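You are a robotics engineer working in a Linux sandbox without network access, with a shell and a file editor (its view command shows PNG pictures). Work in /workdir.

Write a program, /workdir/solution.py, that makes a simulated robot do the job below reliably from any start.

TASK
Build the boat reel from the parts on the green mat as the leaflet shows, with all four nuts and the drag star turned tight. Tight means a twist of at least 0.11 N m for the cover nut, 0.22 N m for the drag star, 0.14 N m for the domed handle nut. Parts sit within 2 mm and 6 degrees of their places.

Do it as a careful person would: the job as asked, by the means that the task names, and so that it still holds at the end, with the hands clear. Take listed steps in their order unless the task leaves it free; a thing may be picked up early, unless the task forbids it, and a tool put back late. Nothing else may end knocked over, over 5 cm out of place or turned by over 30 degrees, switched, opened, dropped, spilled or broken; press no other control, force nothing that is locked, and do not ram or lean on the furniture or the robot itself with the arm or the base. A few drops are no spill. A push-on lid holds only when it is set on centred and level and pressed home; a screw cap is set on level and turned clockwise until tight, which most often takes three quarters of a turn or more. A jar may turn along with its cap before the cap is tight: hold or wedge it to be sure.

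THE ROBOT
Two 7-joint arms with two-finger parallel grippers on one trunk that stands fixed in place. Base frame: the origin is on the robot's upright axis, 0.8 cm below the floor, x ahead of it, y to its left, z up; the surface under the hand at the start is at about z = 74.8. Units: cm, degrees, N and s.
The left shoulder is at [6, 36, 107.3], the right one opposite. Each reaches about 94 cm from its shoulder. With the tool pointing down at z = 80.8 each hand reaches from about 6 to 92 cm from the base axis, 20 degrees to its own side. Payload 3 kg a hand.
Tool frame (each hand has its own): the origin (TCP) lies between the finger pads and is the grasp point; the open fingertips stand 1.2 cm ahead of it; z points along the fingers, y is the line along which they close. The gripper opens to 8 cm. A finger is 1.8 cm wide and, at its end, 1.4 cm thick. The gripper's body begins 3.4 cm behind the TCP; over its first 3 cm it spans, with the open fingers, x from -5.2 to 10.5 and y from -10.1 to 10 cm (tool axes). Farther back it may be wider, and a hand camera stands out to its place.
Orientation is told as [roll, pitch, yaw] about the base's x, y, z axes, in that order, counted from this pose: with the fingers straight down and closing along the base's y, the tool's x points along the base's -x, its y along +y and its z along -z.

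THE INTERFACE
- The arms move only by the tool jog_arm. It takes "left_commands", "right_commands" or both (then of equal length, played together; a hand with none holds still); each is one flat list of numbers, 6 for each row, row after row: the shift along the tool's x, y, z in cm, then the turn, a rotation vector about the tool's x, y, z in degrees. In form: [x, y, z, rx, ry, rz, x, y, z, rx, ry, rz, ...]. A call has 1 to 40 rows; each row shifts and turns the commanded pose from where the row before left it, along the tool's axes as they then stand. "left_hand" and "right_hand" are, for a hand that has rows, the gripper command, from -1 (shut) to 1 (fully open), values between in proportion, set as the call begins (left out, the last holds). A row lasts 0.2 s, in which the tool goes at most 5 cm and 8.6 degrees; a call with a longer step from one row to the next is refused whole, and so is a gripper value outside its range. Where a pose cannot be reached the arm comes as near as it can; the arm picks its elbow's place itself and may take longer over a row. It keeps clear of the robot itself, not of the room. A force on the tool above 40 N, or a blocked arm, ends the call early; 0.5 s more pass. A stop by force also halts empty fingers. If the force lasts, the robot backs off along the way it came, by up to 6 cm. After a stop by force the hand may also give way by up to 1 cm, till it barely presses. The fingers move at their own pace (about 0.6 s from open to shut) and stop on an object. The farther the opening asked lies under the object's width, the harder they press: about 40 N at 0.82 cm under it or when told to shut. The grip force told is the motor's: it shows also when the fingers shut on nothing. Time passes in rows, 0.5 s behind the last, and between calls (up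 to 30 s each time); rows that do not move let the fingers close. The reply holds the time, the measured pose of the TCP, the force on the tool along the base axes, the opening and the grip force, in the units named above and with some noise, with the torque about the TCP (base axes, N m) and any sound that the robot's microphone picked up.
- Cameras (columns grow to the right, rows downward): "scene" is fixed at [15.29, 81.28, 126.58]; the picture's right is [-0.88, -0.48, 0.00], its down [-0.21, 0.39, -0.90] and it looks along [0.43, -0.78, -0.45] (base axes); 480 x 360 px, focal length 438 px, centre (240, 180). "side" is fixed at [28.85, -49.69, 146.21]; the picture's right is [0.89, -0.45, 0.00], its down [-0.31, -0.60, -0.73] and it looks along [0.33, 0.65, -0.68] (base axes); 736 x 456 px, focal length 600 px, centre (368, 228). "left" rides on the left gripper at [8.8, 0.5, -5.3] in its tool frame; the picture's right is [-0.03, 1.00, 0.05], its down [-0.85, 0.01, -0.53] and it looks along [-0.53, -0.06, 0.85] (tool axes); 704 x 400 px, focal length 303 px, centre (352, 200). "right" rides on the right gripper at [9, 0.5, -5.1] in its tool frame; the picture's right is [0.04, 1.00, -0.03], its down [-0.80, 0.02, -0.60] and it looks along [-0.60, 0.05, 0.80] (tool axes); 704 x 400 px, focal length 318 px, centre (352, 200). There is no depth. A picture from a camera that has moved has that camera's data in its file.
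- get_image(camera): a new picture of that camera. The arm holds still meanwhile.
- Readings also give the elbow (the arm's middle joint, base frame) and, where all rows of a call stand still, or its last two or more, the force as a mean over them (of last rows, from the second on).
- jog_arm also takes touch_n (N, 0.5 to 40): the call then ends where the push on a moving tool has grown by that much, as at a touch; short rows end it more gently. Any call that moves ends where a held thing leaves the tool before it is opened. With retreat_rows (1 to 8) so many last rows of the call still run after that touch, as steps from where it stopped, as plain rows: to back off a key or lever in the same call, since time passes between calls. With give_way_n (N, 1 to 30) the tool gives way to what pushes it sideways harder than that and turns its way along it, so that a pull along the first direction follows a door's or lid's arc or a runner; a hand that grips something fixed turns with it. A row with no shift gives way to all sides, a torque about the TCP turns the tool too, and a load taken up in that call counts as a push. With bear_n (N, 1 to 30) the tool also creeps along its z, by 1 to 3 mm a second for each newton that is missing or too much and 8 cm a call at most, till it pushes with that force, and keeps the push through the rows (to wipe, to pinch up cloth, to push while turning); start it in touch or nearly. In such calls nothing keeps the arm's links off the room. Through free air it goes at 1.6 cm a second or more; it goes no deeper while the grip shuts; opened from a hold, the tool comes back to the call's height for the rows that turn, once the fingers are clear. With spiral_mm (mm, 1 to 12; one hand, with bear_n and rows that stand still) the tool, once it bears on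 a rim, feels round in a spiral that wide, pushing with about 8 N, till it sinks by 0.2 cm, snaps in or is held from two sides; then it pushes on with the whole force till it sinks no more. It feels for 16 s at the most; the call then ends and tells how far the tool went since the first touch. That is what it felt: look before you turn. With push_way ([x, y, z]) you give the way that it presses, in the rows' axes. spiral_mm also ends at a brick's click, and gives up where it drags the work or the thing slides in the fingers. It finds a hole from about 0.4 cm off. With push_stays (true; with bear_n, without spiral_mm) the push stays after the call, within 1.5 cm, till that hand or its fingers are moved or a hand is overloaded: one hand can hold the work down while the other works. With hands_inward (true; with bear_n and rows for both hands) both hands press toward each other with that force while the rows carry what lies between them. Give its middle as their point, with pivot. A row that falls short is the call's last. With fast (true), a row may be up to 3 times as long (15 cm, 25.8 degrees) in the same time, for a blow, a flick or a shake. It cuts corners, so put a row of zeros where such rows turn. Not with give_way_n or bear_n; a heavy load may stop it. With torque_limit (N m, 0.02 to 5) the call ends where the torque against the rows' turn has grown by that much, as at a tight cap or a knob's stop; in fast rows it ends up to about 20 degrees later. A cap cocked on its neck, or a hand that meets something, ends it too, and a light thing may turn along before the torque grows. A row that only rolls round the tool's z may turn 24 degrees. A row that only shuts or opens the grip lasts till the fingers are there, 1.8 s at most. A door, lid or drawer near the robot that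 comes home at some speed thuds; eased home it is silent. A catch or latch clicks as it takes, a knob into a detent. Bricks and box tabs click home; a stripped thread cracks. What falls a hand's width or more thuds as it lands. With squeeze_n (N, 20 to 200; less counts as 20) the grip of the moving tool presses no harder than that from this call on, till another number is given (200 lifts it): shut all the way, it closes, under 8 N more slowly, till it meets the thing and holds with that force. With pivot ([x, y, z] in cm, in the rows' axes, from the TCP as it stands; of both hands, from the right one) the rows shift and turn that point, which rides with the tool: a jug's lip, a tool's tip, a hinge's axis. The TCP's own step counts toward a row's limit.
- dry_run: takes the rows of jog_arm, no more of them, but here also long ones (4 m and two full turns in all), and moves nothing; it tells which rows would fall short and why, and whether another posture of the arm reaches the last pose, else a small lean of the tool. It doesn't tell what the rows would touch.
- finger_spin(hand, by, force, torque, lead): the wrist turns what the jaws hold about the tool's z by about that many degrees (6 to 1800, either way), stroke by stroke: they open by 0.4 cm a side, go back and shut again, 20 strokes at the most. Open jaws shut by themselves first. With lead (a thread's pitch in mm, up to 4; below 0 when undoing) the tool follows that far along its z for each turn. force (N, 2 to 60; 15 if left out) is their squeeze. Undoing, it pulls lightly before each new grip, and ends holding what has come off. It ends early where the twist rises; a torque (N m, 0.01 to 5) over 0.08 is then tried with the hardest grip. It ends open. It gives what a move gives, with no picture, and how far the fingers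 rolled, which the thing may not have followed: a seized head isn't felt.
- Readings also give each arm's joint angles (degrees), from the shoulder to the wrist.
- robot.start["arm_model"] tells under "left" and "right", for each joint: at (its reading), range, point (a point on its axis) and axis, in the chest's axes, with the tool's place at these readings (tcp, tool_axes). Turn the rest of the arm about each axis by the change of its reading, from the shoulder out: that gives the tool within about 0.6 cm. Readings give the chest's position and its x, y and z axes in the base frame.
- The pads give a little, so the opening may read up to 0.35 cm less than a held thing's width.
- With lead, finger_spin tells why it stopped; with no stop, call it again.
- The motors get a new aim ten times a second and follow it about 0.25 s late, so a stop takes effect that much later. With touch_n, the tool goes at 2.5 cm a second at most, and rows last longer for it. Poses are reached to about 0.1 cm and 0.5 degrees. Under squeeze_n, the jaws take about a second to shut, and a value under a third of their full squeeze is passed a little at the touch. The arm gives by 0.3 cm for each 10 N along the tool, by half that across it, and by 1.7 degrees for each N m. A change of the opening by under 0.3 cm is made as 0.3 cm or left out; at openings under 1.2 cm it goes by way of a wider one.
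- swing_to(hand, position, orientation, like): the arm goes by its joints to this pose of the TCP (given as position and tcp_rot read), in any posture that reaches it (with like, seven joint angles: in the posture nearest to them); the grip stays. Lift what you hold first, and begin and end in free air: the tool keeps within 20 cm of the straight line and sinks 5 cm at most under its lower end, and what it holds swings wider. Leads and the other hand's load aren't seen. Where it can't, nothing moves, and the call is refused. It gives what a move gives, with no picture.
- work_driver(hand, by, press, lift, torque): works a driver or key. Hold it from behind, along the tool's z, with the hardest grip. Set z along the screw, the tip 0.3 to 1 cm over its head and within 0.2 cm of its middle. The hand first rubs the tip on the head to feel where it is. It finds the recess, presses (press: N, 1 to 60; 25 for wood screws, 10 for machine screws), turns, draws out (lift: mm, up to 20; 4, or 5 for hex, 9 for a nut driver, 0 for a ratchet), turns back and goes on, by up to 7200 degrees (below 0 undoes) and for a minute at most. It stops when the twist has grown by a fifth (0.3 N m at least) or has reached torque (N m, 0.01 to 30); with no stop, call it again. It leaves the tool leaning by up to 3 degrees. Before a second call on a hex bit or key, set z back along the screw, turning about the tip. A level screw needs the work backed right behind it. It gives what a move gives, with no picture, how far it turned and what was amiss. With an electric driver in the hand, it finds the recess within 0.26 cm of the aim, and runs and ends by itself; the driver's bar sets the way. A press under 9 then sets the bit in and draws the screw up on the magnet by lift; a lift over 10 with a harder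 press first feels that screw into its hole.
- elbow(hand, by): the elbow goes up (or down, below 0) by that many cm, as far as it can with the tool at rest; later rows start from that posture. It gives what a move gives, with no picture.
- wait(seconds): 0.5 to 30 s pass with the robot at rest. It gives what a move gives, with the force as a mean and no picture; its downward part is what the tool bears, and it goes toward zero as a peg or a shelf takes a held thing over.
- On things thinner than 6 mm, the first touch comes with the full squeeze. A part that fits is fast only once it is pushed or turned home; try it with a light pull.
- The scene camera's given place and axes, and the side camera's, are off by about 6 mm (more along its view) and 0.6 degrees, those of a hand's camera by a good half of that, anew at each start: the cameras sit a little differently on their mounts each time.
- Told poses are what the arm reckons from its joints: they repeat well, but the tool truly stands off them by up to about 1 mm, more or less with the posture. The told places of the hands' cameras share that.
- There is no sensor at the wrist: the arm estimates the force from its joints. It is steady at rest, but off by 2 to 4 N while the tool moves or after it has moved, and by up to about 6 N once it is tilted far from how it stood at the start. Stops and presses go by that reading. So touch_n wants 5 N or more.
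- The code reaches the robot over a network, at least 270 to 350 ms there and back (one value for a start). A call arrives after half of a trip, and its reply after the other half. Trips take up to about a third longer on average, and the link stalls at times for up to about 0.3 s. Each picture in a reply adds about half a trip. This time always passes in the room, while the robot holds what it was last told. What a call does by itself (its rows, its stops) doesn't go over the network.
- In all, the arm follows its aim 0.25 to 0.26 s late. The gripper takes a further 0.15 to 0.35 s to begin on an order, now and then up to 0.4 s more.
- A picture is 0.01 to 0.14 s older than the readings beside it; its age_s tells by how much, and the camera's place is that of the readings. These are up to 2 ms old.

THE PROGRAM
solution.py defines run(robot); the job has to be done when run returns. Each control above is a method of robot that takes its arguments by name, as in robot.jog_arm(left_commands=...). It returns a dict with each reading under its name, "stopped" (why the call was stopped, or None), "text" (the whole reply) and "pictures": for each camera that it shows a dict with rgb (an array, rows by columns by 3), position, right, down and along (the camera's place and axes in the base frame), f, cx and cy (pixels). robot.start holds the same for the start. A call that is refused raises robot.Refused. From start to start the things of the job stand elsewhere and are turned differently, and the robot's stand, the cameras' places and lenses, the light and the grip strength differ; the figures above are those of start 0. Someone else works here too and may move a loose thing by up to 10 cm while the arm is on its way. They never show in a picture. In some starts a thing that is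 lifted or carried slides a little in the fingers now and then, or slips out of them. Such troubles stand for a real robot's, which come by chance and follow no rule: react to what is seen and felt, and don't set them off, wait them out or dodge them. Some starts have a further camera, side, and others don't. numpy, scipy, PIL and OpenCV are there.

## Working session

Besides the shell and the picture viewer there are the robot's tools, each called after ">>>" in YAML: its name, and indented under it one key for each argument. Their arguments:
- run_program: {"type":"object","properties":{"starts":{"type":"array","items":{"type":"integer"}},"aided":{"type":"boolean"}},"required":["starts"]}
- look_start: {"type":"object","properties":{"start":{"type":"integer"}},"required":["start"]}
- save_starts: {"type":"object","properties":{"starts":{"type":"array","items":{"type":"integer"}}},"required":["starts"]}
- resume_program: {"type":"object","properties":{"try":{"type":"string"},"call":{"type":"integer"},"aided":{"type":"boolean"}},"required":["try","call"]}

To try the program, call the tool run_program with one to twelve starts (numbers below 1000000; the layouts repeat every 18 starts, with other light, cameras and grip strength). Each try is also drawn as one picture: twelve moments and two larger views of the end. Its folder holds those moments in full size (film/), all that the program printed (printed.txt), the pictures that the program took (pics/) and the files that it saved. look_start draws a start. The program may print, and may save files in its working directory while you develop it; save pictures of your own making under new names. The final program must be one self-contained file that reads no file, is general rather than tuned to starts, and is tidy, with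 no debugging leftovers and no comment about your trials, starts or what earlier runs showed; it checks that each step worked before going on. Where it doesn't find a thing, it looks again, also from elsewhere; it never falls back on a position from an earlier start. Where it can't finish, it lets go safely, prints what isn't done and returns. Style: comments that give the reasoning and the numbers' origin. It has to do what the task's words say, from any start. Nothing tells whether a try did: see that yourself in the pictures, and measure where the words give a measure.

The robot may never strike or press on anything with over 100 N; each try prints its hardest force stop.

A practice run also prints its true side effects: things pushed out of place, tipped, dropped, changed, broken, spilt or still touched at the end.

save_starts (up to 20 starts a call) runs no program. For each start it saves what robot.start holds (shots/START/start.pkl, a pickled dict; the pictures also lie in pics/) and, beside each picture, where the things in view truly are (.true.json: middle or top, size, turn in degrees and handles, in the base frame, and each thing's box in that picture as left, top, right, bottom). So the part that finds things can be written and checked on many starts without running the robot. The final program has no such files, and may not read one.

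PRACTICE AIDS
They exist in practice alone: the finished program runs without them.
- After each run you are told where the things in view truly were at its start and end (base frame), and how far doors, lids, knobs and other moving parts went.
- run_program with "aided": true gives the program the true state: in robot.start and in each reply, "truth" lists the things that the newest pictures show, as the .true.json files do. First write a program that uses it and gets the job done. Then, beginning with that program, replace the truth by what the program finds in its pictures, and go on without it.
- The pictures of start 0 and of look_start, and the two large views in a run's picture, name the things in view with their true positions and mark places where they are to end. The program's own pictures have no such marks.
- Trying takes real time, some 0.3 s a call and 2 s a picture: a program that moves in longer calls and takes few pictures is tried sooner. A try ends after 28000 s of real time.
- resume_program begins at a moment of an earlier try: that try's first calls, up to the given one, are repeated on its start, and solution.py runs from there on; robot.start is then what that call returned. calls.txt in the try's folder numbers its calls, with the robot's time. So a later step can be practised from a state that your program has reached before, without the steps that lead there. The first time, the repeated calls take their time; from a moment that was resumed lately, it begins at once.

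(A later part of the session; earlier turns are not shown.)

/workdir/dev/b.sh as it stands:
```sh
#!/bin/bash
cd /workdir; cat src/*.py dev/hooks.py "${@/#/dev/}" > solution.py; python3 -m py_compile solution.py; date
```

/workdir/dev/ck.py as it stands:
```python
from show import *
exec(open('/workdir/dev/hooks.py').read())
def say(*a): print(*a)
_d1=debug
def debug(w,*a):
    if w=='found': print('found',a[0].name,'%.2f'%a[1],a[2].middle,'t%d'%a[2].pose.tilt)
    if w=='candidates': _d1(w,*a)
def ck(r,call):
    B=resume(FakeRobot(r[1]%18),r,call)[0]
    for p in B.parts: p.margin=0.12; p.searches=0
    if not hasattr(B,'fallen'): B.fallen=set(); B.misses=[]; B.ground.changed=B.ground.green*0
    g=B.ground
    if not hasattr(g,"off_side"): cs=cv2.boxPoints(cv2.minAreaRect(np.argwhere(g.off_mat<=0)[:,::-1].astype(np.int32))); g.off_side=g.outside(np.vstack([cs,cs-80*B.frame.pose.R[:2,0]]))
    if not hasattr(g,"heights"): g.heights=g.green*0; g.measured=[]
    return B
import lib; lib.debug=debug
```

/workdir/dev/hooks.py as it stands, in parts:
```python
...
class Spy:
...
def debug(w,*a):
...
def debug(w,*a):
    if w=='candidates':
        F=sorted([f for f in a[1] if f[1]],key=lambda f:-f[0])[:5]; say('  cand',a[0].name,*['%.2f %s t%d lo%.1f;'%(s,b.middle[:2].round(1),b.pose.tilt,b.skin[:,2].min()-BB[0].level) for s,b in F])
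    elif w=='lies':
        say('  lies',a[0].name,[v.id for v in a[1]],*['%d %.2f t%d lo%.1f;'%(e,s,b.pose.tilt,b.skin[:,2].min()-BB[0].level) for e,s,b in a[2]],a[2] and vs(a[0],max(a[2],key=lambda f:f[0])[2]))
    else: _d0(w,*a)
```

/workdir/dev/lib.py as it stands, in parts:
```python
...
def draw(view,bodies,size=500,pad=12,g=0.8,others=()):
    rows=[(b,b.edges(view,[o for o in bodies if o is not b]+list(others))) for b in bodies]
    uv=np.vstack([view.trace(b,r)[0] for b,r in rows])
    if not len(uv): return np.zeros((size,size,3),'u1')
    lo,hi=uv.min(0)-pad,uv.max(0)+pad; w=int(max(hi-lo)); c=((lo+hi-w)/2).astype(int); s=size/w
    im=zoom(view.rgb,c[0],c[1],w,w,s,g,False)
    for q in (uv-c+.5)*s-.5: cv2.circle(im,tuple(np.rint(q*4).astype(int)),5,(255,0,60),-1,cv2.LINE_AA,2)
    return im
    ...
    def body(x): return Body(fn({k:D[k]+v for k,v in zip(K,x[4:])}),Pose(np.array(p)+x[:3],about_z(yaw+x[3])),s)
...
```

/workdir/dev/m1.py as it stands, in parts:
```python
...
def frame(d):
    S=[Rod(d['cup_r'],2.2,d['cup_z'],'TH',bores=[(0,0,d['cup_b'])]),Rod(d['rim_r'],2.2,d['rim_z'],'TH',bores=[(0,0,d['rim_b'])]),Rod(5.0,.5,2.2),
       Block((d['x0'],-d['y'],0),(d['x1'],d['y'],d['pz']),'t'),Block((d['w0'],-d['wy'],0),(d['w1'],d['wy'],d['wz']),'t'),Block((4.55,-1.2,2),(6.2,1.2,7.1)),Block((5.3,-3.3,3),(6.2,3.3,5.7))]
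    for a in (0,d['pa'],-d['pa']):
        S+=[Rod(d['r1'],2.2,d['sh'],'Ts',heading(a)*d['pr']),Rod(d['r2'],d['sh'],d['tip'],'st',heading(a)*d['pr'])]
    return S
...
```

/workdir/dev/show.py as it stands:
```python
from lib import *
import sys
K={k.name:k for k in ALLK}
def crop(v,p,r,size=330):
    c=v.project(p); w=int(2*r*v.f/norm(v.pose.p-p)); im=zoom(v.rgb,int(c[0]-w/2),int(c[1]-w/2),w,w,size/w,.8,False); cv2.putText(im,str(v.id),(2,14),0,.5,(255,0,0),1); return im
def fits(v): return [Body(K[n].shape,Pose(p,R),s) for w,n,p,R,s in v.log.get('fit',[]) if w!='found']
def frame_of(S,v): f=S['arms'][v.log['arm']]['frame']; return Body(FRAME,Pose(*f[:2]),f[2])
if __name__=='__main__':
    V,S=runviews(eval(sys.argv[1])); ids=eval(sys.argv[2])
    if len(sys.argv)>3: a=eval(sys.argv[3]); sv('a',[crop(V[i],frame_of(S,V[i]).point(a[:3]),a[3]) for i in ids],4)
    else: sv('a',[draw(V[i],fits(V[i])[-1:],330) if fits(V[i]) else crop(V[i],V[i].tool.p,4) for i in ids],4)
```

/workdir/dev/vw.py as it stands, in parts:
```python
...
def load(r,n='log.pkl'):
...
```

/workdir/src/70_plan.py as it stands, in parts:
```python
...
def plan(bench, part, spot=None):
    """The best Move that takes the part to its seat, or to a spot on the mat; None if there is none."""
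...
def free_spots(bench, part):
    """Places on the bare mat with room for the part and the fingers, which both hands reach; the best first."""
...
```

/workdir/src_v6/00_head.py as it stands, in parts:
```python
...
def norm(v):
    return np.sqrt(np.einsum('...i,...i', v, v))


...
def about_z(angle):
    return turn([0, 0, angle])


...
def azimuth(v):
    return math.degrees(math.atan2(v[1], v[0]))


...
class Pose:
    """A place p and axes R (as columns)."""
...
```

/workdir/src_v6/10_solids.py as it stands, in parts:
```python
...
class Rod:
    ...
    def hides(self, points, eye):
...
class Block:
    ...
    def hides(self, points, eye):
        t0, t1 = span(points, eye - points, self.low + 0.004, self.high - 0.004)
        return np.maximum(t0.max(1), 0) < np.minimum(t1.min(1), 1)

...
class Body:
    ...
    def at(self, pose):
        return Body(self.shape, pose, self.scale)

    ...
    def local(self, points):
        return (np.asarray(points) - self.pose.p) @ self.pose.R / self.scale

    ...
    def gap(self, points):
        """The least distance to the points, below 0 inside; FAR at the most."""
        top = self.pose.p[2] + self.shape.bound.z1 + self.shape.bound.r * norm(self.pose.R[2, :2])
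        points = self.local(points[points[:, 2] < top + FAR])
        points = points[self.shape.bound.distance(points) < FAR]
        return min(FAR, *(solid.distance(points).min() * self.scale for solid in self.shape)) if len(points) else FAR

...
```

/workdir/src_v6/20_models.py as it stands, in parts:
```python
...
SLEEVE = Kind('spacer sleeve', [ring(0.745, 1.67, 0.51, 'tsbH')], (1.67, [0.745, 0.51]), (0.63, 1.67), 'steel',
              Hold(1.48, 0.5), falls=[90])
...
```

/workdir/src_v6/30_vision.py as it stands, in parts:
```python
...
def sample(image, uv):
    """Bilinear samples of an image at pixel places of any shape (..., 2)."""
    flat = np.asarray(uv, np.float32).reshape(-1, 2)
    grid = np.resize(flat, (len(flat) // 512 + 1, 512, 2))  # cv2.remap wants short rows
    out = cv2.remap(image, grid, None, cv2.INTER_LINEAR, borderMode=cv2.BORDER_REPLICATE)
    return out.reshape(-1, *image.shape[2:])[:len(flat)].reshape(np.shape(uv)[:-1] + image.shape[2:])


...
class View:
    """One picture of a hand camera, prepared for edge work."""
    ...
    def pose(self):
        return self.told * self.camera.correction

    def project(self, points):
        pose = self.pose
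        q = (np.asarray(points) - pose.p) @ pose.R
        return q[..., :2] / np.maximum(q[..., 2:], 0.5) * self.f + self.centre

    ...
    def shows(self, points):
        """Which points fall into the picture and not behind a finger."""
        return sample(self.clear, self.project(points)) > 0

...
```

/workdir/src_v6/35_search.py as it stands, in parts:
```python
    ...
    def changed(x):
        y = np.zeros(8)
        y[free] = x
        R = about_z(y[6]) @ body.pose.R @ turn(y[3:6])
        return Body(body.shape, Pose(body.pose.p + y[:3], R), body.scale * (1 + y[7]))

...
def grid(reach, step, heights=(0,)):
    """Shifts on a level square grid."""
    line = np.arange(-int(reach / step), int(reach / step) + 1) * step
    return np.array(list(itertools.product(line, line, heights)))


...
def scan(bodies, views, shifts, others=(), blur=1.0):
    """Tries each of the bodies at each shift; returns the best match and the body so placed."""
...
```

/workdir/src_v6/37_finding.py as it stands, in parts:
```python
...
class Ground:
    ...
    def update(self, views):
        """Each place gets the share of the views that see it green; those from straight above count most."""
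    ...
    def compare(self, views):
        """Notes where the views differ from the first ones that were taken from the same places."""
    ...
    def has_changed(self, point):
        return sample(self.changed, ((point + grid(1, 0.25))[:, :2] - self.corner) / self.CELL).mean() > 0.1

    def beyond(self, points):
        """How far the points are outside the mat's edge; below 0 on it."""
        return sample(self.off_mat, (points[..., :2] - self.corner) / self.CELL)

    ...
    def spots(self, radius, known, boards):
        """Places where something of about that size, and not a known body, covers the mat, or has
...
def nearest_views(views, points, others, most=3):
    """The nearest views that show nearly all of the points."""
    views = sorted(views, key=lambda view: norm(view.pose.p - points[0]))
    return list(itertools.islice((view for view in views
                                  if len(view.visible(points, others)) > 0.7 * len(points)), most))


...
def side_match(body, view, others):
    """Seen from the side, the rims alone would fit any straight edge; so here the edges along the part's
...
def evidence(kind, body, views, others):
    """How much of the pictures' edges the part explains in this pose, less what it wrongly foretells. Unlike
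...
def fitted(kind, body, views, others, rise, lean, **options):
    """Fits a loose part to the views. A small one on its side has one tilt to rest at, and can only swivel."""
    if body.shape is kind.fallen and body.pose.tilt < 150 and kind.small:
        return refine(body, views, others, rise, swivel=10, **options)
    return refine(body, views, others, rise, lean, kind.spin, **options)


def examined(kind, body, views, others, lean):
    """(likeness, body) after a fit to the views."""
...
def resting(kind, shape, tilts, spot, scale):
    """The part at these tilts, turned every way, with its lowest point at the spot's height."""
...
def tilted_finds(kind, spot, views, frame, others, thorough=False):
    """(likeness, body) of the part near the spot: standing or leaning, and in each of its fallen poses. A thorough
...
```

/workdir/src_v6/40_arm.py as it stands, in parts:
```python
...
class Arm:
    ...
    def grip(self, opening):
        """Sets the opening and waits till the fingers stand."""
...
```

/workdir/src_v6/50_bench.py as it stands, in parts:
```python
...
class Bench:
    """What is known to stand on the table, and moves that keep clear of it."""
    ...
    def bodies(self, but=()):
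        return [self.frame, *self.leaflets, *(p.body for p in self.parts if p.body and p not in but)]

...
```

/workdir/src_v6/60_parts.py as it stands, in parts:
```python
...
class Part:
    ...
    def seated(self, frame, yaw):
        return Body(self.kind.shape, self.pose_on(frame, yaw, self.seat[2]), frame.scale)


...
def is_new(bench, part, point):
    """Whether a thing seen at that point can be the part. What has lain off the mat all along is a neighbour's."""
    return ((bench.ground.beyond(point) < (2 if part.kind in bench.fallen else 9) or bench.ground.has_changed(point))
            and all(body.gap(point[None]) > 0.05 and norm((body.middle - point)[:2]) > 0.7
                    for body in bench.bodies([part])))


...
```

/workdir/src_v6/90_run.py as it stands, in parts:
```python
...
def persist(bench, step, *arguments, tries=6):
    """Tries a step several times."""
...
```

View /workdir/runs/052_start171/film.png

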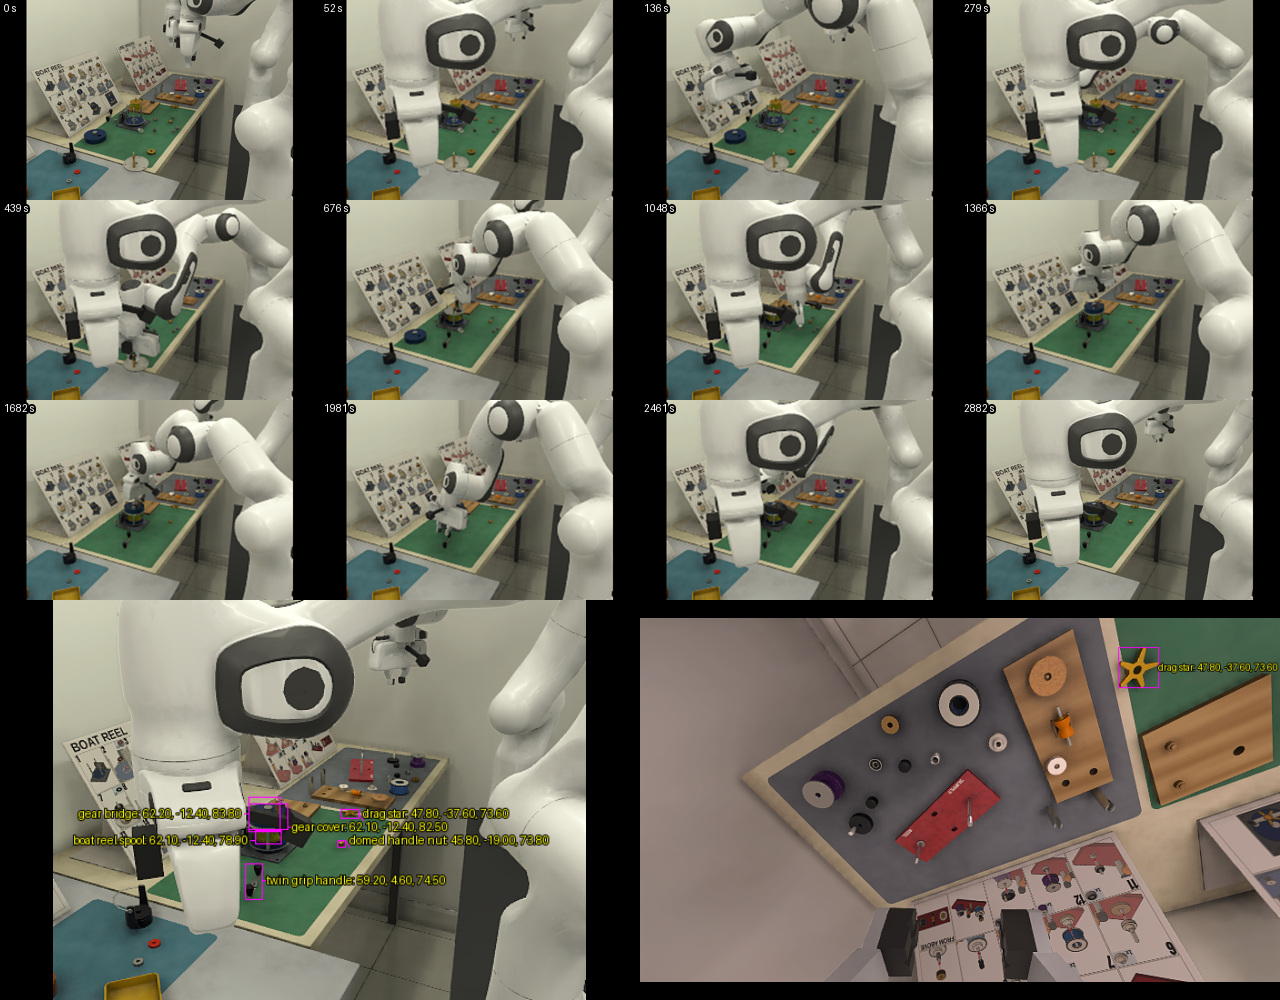

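```bash
cd /workdir/runs/052_start171; sync; ls; ls pics | wc -l; ls pics | tail -8; head -3 calls.txt | cut -c1-300; grep -n "thud\|left the tool" calls.txt | cut -c1-200 | head; cat pics/$(ls pics | grep json | tail -1) | head -c 700
```

```text
calls.txt
film
film.png
pics
printed.txt
solution.py
664
993_right.json
993_right.png
995_right.json
995_right.png
997_right.json
997_right.png
999_right.json
999_right.png
1 0.2 s get_image
2 0.8 s get_image
3 7.1 s jog_arm
{"position": [69.1, -35.77, 99.14], "right": [-0.7055, -0.7075, -0.0403], "down": [-0.7065, 0.7067, -0.0371], "along": [0.0548, 0.0023, -0.9985], "f": 278.9, "cx": 352.0, "cy": 200.0, "age_s": 0.116}
```

```bash
cd /workdir/dev; cat > pc.py <<'E'
import json,glob,sys,re,cv2,numpy as np
def crops(run,P,r=5,ids=None,size=250):
    out=[]
    for f in sorted(glob.glob(f'/workdir/runs/{run}/pics/*.json'),key=lambda f:int(re.findall(r'(\d+)_\w+\.json',f)[0])):
        n=int(re.findall(r'(\d+)_\w+\.json',f)[0])
        if ids and not ids(n): continue
        c=json.load(open(f)); q=np.array([c['right'],c['down'],c['along']])@(np.array(P)-c['position'])
        u=q[:2]/q[2]*c['f']+(c['cx'],c['cy'])
        if q[2]>3 and 5<u[0]<2*c['cx']-5 and 5<u[1]<2*c['cy']-5 and np.linalg.norm(q)<40:
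            w=int(2*r*c['f']/q[2]); im=cv2.resize(cv2.getRectSubPix(cv2.imread(f[:-4]+'png'),(w,w),tuple(map(float,u))),(size,size),interpolation=cv2.INTER_CUBIC)
            cv2.putText(im,'%d d%.0f'%(n,np.linalg.norm(q)),(2,14),0,.5,(0,0,255),1); out.append(im)
    return out
def sheet(I,n=6):
    I=I+[I[0]*0]*(-len(I)%n); cv2.imwrite('/workdir/v/a.png',np.vstack([np.hstack(I[i:i+n]) for i in range(0,len(I),n)]))
if __name__=='__main__':
    I=crops(sys.argv[1],eval(sys.argv[2])); print(len(I)); sheet([I[i] for i in np.unique(np.linspace(0,len(I)-1,24).astype(int))])
E
python3 pc.py 052_start171 "(79.7,-20.4,73.8)"
```

```text
119
```

View /workdir/v/a.png

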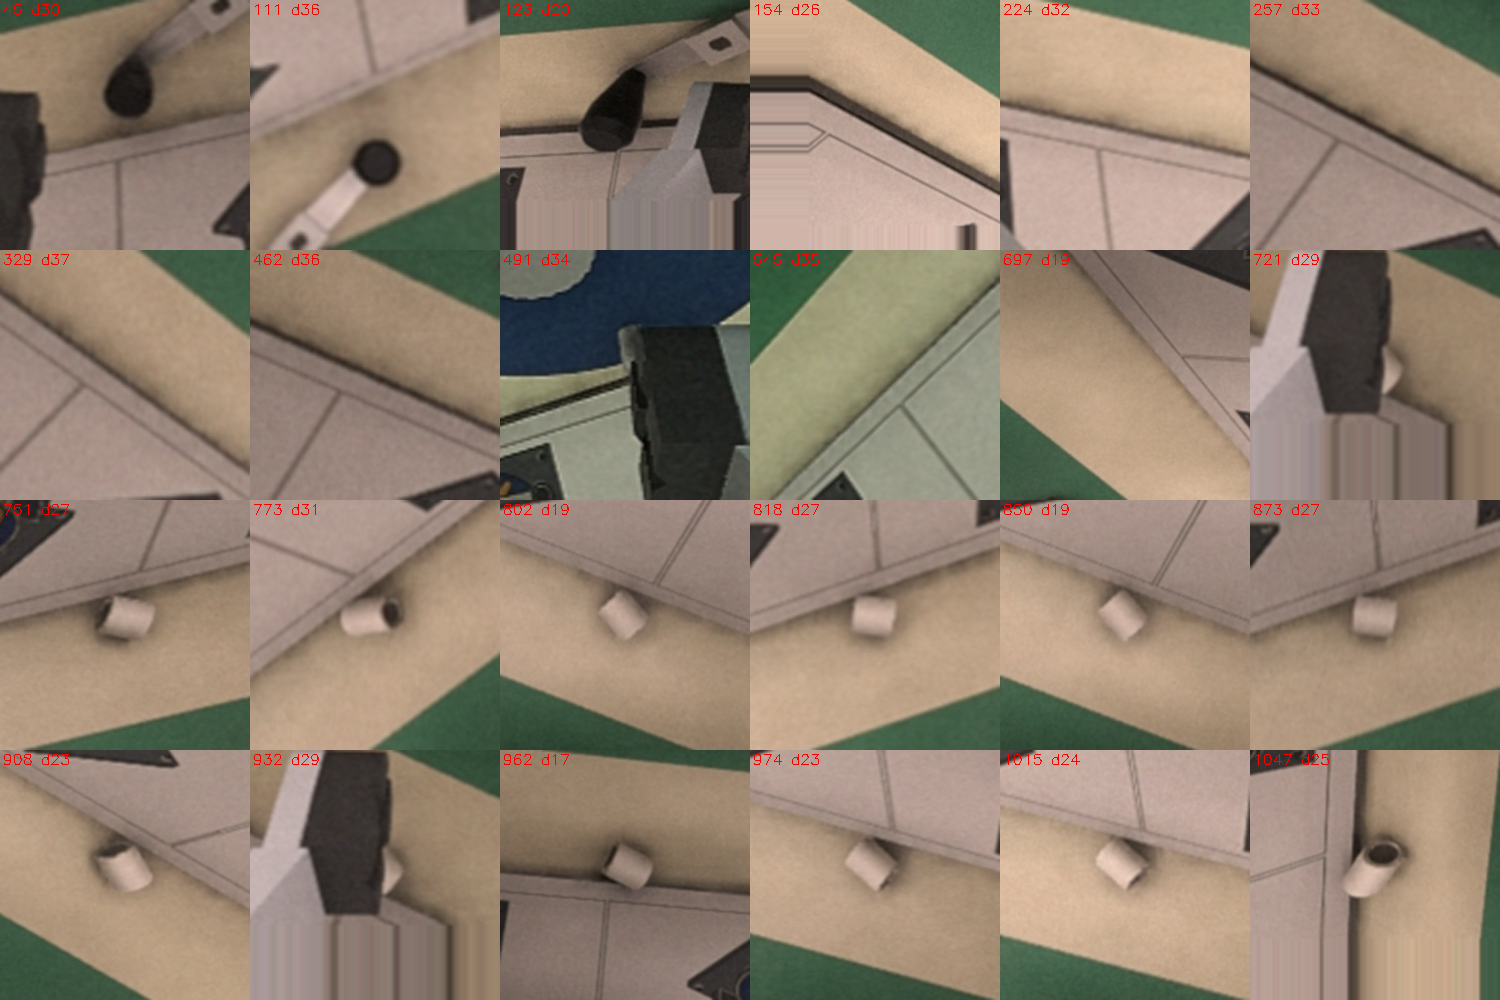

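```bash
cd /workdir/dev; cat > x_stock.py <<'E'
def run(robot):
    robot=Spy(robot); B=Bench(robot); BB[:]=[B]
    persist(B,Bench.locate_frame,tries=2); persist(B,take_stock,tries=2); debug('checkpoint',B,0)
E
./b.sh x_stock.py; cd ../runs/052_start171; python3 - <<'E'
import json,glob,re
F=sorted(glob.glob('pics/*.json'),key=lambda f:int(re.findall(r'(\d+)_',f)[0]))
C=[l.split() for l in open('calls.txt') if 'get_image' in l]
F=[f for f in F if not f.startswith('pics/000')]; print(len(F),len(C))
for f,c in zip(F,C):
    n=int(re.findall(r'(\d+)_',f)[0])
    if 680<n<815: print(f[5:-5],c[0],json.load(open(f))['position'],end=' | ')
E
```

```text
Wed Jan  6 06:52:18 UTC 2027
328 328
691_left 636 [66.11, -8.56, 92.34] | 693_left 638 [66.11, -8.58, 99.32] | 697_right 642 [81.17, -7.07, 86.68] | 699_right 644 [81.19, -6.81, 80.53] | 701_right 646 [81.03, -6.96, 77.99] | 703_right 648 [81.03, -6.96, 77.99] | 711_right 655 [75.76, -5.59, 96.16] | 713_right 657 [64.85, -11.78, 96.14] | 715_right 659 [75.71, -17.6, 96.19] | 717_right 661 [65.12, -4.97, 98.52] | 719_right 663 [54.44, -12.45, 98.46] | 721_right 665 [64.57, -19.97, 98.51] | 723_right 667 [72.22, -13.92, 99.16] | 725_right 669 [46.06, -10.24, 99.17] | 727_right 671 [42.93, -31.96, 99.07] | 730_right 674 [55.77, -33.68, 99.17] | 732_right 676 [69.03, -35.77, 99.12] | 736_left 680 [75.29, 7.75, 99.17] | 738_left 682 [62.43, 9.57, 99.19] | 740_left 684 [49.3, 12.04, 99.24] | 744_right 687 [80.58, -15.01, 94.57] | 746_right 689 [70.99, -20.7, 92.55] | 748_right 691 [79.45, -26.86, 96.57] | 751_right 694 [75.75, -5.56, 96.13] | 753_right 696 [64.92, -11.74, 96.16] | 756_right 699 [75.71, -17.73, 96.15] | 758_right 701 [65.14, -4.95, 98.52] | 760_right 703 [54.38, -12.48, 98.53] | 762_right 705 [64.63, -19.92, 98.48] |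 765_right 708 [72.26, -13.9, 99.15] | 767_right 710 [46.08, -10.21, 99.15] | 769_right 712 [42.89, -31.91, 99.15] | 771_right 714 [55.79, -33.67, 99.12] | 773_right 716 [69.17, -35.72, 99.12] | 777_left 720 [75.33, 7.76, 99.22] | 779_left 722 [62.4, 9.56, 99.18] | 781_left 724 [49.31, 11.99, 99.24] | 784_left 726 [62.43, 13.3, 88.64] | 786_left 728 [51.59, 7.5, 88.66] | 788_left 730 [61.77, 1.5, 88.66] | 792_right 734 [83.66, -35.14, 100.62] | 794_right 736 [76.07, -41.07, 94.67] | 796_right 738 [82.71, -46.31, 102.54] | 798_right 740 [79.01, -6.69, 92.66] | 800_right 742 [68.33, -13.01, 92.63] | 802_right 744 [78.99, -18.56, 92.61] | 805_right 747 [75.77, -5.52, 96.18] | 807_right 749 [64.89, -11.71, 96.12] | 809_right 751 [75.71, -17.71, 96.18] | 811_right 753 [65.12, -4.93, 98.52] | 813_right 755 [54.39, -12.47, 98.46] | 
```

>>> run_program:
  starts: [171]
  aided: true

```text
start 171: the program ran to its end; ended at 95 s after 51 calls; force stops 0; side effects: none; picture: runs/053_start171/film.png
truly, at the start (base frame, cm): red sealed bearing middle [53.7, -19.4, 73.6], turned -145.0 degrees; boat reel spool middle [67.7, -29.2, 76.7], turned -95.0 degrees; gear bridge middle [50.0, 17.7, 76.6], turned -178.0 degrees; pinion gear middle [50.7, -8.5, 73.8], turned -89.0 degrees; dark ratchet wheel middle [68.2, -37.8, 75.2], turned -109.0 degrees; brass drive gear middle [46.8, 8.7, 73.6], turned -12.0 degrees; carbon drag disc middle [60.9, -37.2, 75.1], turned 90.0 degrees; pressure plate middle [56.9, -6.7, 74.0], turned 153.0 degrees; gear cover middle [73.8, 5.5, 74.9], turned -104.0 degrees; white spacer sleeve middle [72.1, -11.6, 73.9], turned 173.0 degrees; twin grip handle middle [77.0, -15.2, 74.5], turned -75.0 degrees; cover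 nut middle [45.7, -23.9, 73.7], turned 177.0 degrees; cover nut middle [42.0, -10.2, 73.7], turned 112.0 degrees; cover nut middle [40.9, -13.3, 73.7], turned -52.0 degrees; drag star middle [47.8, -37.6, 73.6], turned 143.0 degrees; domed handle nut middle [45.8, -19.0, 73.8], turned 26.0 degrees
truly, at the end (base frame, cm): red sealed bearing middle [53.7, -19.4, 73.6], turned -145.0 degrees; boat reel spool middle [67.7, -29.2, 76.7], turned -95.0 degrees; gear bridge middle [50.0, 17.7, 76.6], turned -178.0 degrees; pinion gear middle [50.7, -8.5, 73.8], turned -89.0 degrees; dark ratchet wheel middle [68.2, -37.8, 75.2], turned -109.0 degrees; brass drive gear middle [46.8, 8.7, 73.6], turned -12.0 degrees; carbon drag disc middle [60.9, -37.2, 75.1], turned 90.0 degrees; pressure plate middle [56.9, -6.7, 74.0], turned 153.0 degrees; gear cover middle [73.8, 5.5, 74.9], turned -104.0 degrees; white spacer sleeve middle [72.1, -11.6, 73.9], turned 173.0 degrees; twin grip handle middle [77.0, -15.2, 74.5], turned -75.0 degrees; cover nut middle [45.7, -23.9, 73.7], turned 177.0 degrees; cover nut middle [42.0, -10.2, 73.7], turned 112.0 degrees; cover nut middle [40.9, -13.3, 73.7], turned -52.0 degrees; drag star middle [47.8, -37.6, 73.6], turned 143.0 degrees; domed handle nut middle [45.8, -19.0, 73.8], turned 26.0 degrees
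```

```bash
cd /workdir/dev; sed -n 646,657p ../runs/052_start171/calls.txt; ls ../runs/053_start171/ck; cat > t171.py <<'E'
from ck import *
import json,re
B=ck((53,171),51); arm={a.name:a for a in B.arms}; B.frame=arm['right'].frame
for p in B.parts[:12]: p.done=True; p.body=p.seated(B.frame,0)
B.fallen={SLEEVE}; part=B.parts[12]; part.body=None
h=B.parts[14]; h.body=h.body.at(Pose([59.2,4.6,B.level],about_z(100)))
def pv(n):
    (f,)=glob.glob(f'/workdir/runs/052_start171/pics/{n}_*.json'); c=json.load(open(f)); c['rgb']=cv2.imread(f[:-4]+'png')[...,::-1].copy()
    v=View(c,arm[re.findall(r'_(left|right)',f)[0]].camera,2.2); v.id=n; return v
P=np.array([79.7,-20.4,73.8])
S=[pv(n) for n in (723,725,727,730,732,736,738,740)]
g=B.ground; g.update(S); g.compare(S)
if __name__=='__main__':
    print('level',B.level,'beyond',g.beyond(P),'changed',g.has_changed(P),sample(g.changed,((P+grid(1,.25))[:,:2]-g.corner)/g.CELL).mean(),[l.gap(P[None]) for l in B.leaflets],[l.local(P) for l in B.leaflets])
    print(g.spots(SLEEVE.radius,B.bodies(),B.boards)[:10])
    for ids in (744,746,748),(715,723,732):
        V=[pv(n) for n in ids]; spot=np.array([*P[:2],B.level])
        print(ids,[v.id for v in nearest_views(V,spot+grid(1,1,[1]),B.bodies(),4)])
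        F=tilted_finds(SLEEVE,spot,V,B.frame,B.bodies())
        for s,b in F: print('%.2f'%s,b.middle,round(b.pose.tilt),round(evidence(SLEEVE,b,V,B.bodies())),is_new(B,part,b.middle),['%.2f'%side_match(b,v,[]) for v in V])
        if ids[0]==744 and F: I=[draw(v,[F[-1][1]],400) for v in V]
    x,y=((P[:2]-g.corner)/g.CELL).astype(int)
    I.append(cv2.resize(np.dstack([(g.changed[y-100:y+100,x-100:x+100]*255).astype('u1')]*3),(400,400),interpolation=0)); sv('a',I,4)
E
python3 t171.py
```

```text
646 1767.0 s get_image
647 1769.1 s jog_arm
648 1769.4 s get_image
649 1771.3 s jog_arm
650 1773.2 s jog_arm
651 1774.6 s jog_arm
652 1776.5 s jog_arm
653 1778.2 s jog_arm
654 1782.1 s jog_arm
655 1782.5 s get_image
656 1786.6 s jog_arm
657 1787.0 s get_image
51
level 73.15489935002081 beyond 4.6509247 changed True 0.57001764 [np.float64(0.8525096175826463)] [array([-0.85, -9.11,  0.24])]
[[ 85.62 -40.84  73.15]
 [ 77.12 -12.09  73.15]
 [ 69.12 -38.84  73.15]
 [ 47.12  20.41  73.15]
 [ 59.12  -1.09  73.15]
 [ 74.62 -31.59  73.15]
 [ 77.87 -19.34  73.15]
 [ 60.87 -38.59  73.15]]
(744, 746, 748) [744, 748]
0.33 [ 79.62 -20.26  74.09] 0 14 True ['0.37', '0.00', '0.35']
0.27 [ 79.88 -20.47  73.93] 90 8 True ['0.27', '0.00', '0.26']
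(715, 723, 732) [715, 723, 732]
0.33 [ 79.75 -20.18  73.32] 0 24 True ['0.36', '0.41', '0.38']
0.62 [ 79.7  -20.29  73.74] 90 79 True ['0.60', '0.64', '0.61']
```

View /workdir/v/a.png

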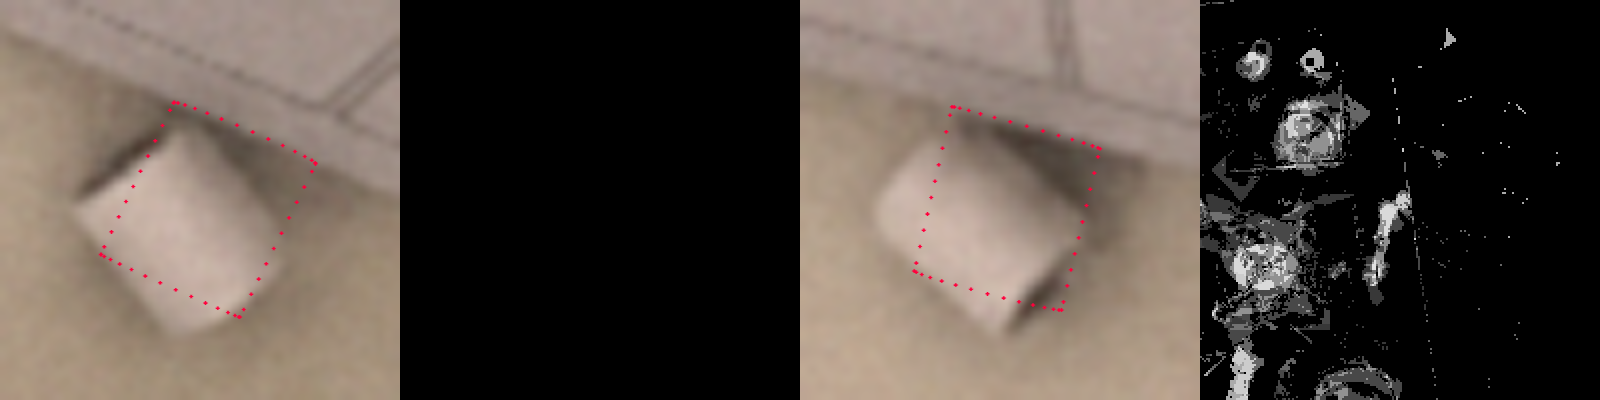

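```bash
cd /workdir/dev; cat > t.py <<'E'
from t171 import *
import time
v=pv(746); print(v.project(P),v.shows(P[None]),[b.hides(P[None],v.pose.p) for b in B.bodies()][:2])
spot=np.array([*P[:2],B.level]); kind=SLEEVE; others=B.bodies()
for ids in (744,748),(802,),(744,748,802),(715,723,732):
    views=[pv(n) for n in ids]; reach=0.7+0.5*kind.radius; t=time.time()
    R=sorted([scan([b],views,grid(reach,reach/9,(0,.5,1.1)),others,1.5) for b in resting(kind,kind.fallen,[90],spot,B.frame.scale)],key=lambda f:-f[0]); print(ids,time.time()-t)
    for s,b in R[:14]:
        t=time.time()
        b2=scan([b],views,grid(.45,.07),others)[1]; b2=fitted(kind,b2,views,others,.3,0,reaches=(5,4)); s2,b2=examined(kind,b2,views,others,0)
        print('  %.2f'%s,round(azimuth(b.pose.R[:,2])),b.middle,'-> %.2f'%s2,round(azimuth(b2.pose.R[:,2])),b2.middle,'%.2f'%(time.time()-t))
part.body=tilted_finds(SLEEVE,spot,views,B.frame,others)[-1][1]
for s in free_spots(B,part)[:1]:
    m=plan(B,part,s); print(m and (m.arm.name,m.cost,m.grip.tilt,m.grip.rake,m.grip.width))
sv('a',[v.rgb],1)
E
python3 t.py
```

```text
[394.35 -80.11] [False] [array([False]), array([False])]
(744, 748) 0.47658777236938477
  0.49 154 [ 79.94 -20.4   74.35] -> 0.27 171 [ 79.88 -20.47  73.93] 0.09
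  0.48 -26 [ 79.94 -20.4   74.35] -> 0.22 -9 [ 79.88 -20.5   74.05] 0.05
  0.43 51 [ 79.58 -20.28  73.85] -> 0.48 54 [ 79.68 -20.28  73.81] 0.05
  0.43 -129 [ 79.58 -20.28  73.85] -> 0.48 -125 [ 79.68 -20.28  73.82] 0.05
  0.42 -39 [ 79.46 -20.04  74.35] -> 0.30 -49 [ 79.42 -20.05  74.54] 0.05
  0.42 141 [ 79.46 -20.04  74.35] -> 0.31 134 [ 79.41 -20.08  74.61] 0.05
  0.41 167 [ 79.94 -20.16  74.35] -> 0.24 172 [ 79.9  -20.27  74.37] 0.04
  0.40 -13 [ 79.34 -20.16  74.35] -> 0.36 -23 [ 79.36 -20.13  74.46] 0.04
  0.36 -116 [ 79.58 -20.28  73.85] -> 0.48 -125 [ 79.68 -20.28  73.82] 0.04
  0.36 64 [ 79.58 -20.28  73.85] -> 0.48 54 [ 79.68 -20.28  73.81] 0.05
  0.34 -51 [ 79.46 -20.04  74.35] -> 0.29 -50 [ 79.42 -20.04  74.5 ] 0.05
  0.34 129 [ 79.58 -20.28  74.95] -> 0.33 144 [ 79.66 -20.35  74.5 ] 0.05
  0.34 -141 [ 79.7  -20.28  73.85] -> 0.48 -125 [ 79.68 -20.28  73.82] 0.05
  0.33 39 [ 79.7  -20.28  73.85] -> 0.48 54 [ 79.68 -20.28  73.81] 0.05
(802,) 0.24791383743286133
  0.55 51 [ 79.7  -20.28  73.85] -> 0.52 56 [ 79.73 -20.31  73.67] 0.05
  0.54 -129 [ 79.7  -20.28  73.85] -> 0.50 -124 [ 79.73 -20.31  73.68] 0.03
  0.51 -26 [ 79.82 -20.28  74.95] -> 0.35 -34 [ 79.76 -20.22  76.02] 0.03
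  0.50 154 [ 79.94 -20.28  73.85] -> 0.22 144 [ 79.85 -20.29  73.93] 0.03
  0.50 64 [ 79.7  -20.28  73.85] -> 0.52 56 [ 79.73 -20.31  73.66] 0.03
  0.49 -116 [ 79.7  -20.28  73.85] -> 0.50 -124 [ 79.73 -20.31  73.68] 0.03
  0.47 141 [ 79.82 -20.4   74.35] -> 0.26 145 [ 79.83 -20.28  74.51] 0.03
  0.47 -39 [ 79.82 -20.4   74.35] -> 0.26 -35 [ 79.82 -20.27  74.57] 0.02
  0.42 -51 [ 79.46 -20.04  74.35] -> 0.19 -48 [ 79.52 -20.19  73.74] 0.02
  0.42 129 [ 79.46 -20.04  74.35] -> 0.20 131 [ 79.5  -20.19  73.79] 0.03
  0.38 167 [ 79.34 -20.16  74.35] -> 0.20 154 [ 79.48 -20.1   74.49] 0.03
  0.38 -13 [ 79.34 -20.28  73.85] -> 0.20 -27 [ 79.48 -20.1   74.51] 0.03
  0.35 -141 [ 79.7  -20.4   73.85] -> 0.50 -124 [ 79.73 -20.31  73.7 ] 0.03
  0.34 39 [ 79.7  -20.4   73.85] -> 0.52 56 [ 79.73 -20.31  73.68] 0.03
(744, 748, 802) 0.7233858108520508
  0.50 -26 [ 79.94 -20.28  74.35] -> 0.28 -32 [ 79.78 -20.37  73.98] 0.14
  0.50 154 [ 79.94 -20.28  74.35] -> 0.29 150 [ 79.77 -20.39  73.97] 0.08
  0.44 51 [ 79.58 -20.28  73.85] -> 0.52 56 [ 79.7  -20.29  73.82] 0.07
  0.44 141 [ 79.46 -20.04  74.35] -> 0.29 144 [ 79.54 -20.16  73.98] 0.07
  0.43 -129 [ 79.58 -20.28  73.85] -> 0.51 -124 [ 79.7  -20.29  73.82] 0.07
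  0.43 -39 [ 79.46 -20.04  74.35] -> 0.28 -34 [ 79.54 -20.16  73.98] 0.08
  0.40 64 [ 79.7  -20.28  73.85] -> 0.52 56 [ 79.7  -20.29  73.82] 0.08
  0.40 -116 [ 79.7  -20.28  73.85] -> 0.51 -124 [ 79.7  -20.29  73.82] 0.08
  0.40 -13 [ 79.34 -20.16  74.35] -> 0.34 -28 [ 79.45 -20.13  74.57] 0.08
  0.39 167 [ 79.34 -20.16  74.35] -> 0.33 156 [ 79.44 -20.12  74.52] 0.07
  0.38 -51 [ 79.46 -20.04  74.35] -> 0.31 -48 [ 79.44 -20.05  74.62] 0.07
  0.37 129 [ 79.46 -20.04  74.35] -> 0.31 132 [ 79.45 -20.05  74.59] 0.07
  0.34 -141 [ 79.7  -20.28  73.85] -> 0.51 -124 [ 79.7  -20.29  73.82] 0.07
  0.33 39 [ 79.58 -20.28  73.85] -> 0.52 56 [ 79.7  -20.29  73.82] 0.07
(715, 723, 732) 0.7406313419342041
  0.57 -129 [ 79.58 -20.28  73.85] -> 0.62 -124 [ 79.7  -20.29  73.74] 0.13
  0.57 -116 [ 79.7  -20.28  73.85] -> 0.62 -124 [ 79.69 -20.29  73.74] 0.07
  0.57 51 [ 79.58 -20.28  73.85] -> 0.61 56 [ 79.7  -20.29  73.74] 0.07
  0.56 64 [ 79.7  -20.28  73.85] -> 0.61 56 [ 79.7  -20.29  73.74] 0.08
  0.46 -141 [ 79.7  -20.4   73.85] -> 0.62 -124 [ 79.69 -20.29  73.75] 0.08
  0.46 39 [ 79.7  -20.4   73.85] -> 0.61 56 [ 79.7  -20.29  73.74] 0.07
  0.42 -39 [ 79.46 -20.04  74.35] -> 0.34 -33 [ 79.45 -20.02  74.39] 0.07
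  0.41 141 [ 79.46 -20.04  74.35] -> 0.34 147 [ 79.47 -20.03  74.33] 0.07
  0.39 -26 [ 79.82 -20.28  74.35] -> 0.32 -37 [ 79.85 -20.31  74.26] 0.06
  0.39 -103 [ 79.34 -20.16  73.85] -> 0.62 -124 [ 79.7  -20.29  73.75] 0.06
  0.39 77 [ 79.34 -20.16  73.85] -> 0.61 56 [ 79.7  -20.29  73.75] 0.07
  0.38 154 [ 79.82 -20.28  74.35] -> 0.33 143 [ 79.85 -20.3   74.26] 0.07
  0.35 -13 [ 79.1  -20.04  74.35] -> 0.18 -11 [ 79.36 -20.21  74.35] 0.07
  0.35 167 [ 79.1  -20.04  74.35] -> 0.21 165 [ 79.37 -20.18  74.3 ] 0.07
('right', np.float64(42.6619821245406), -12, np.float64(0.0), np.float64(2.05808549904396))
```

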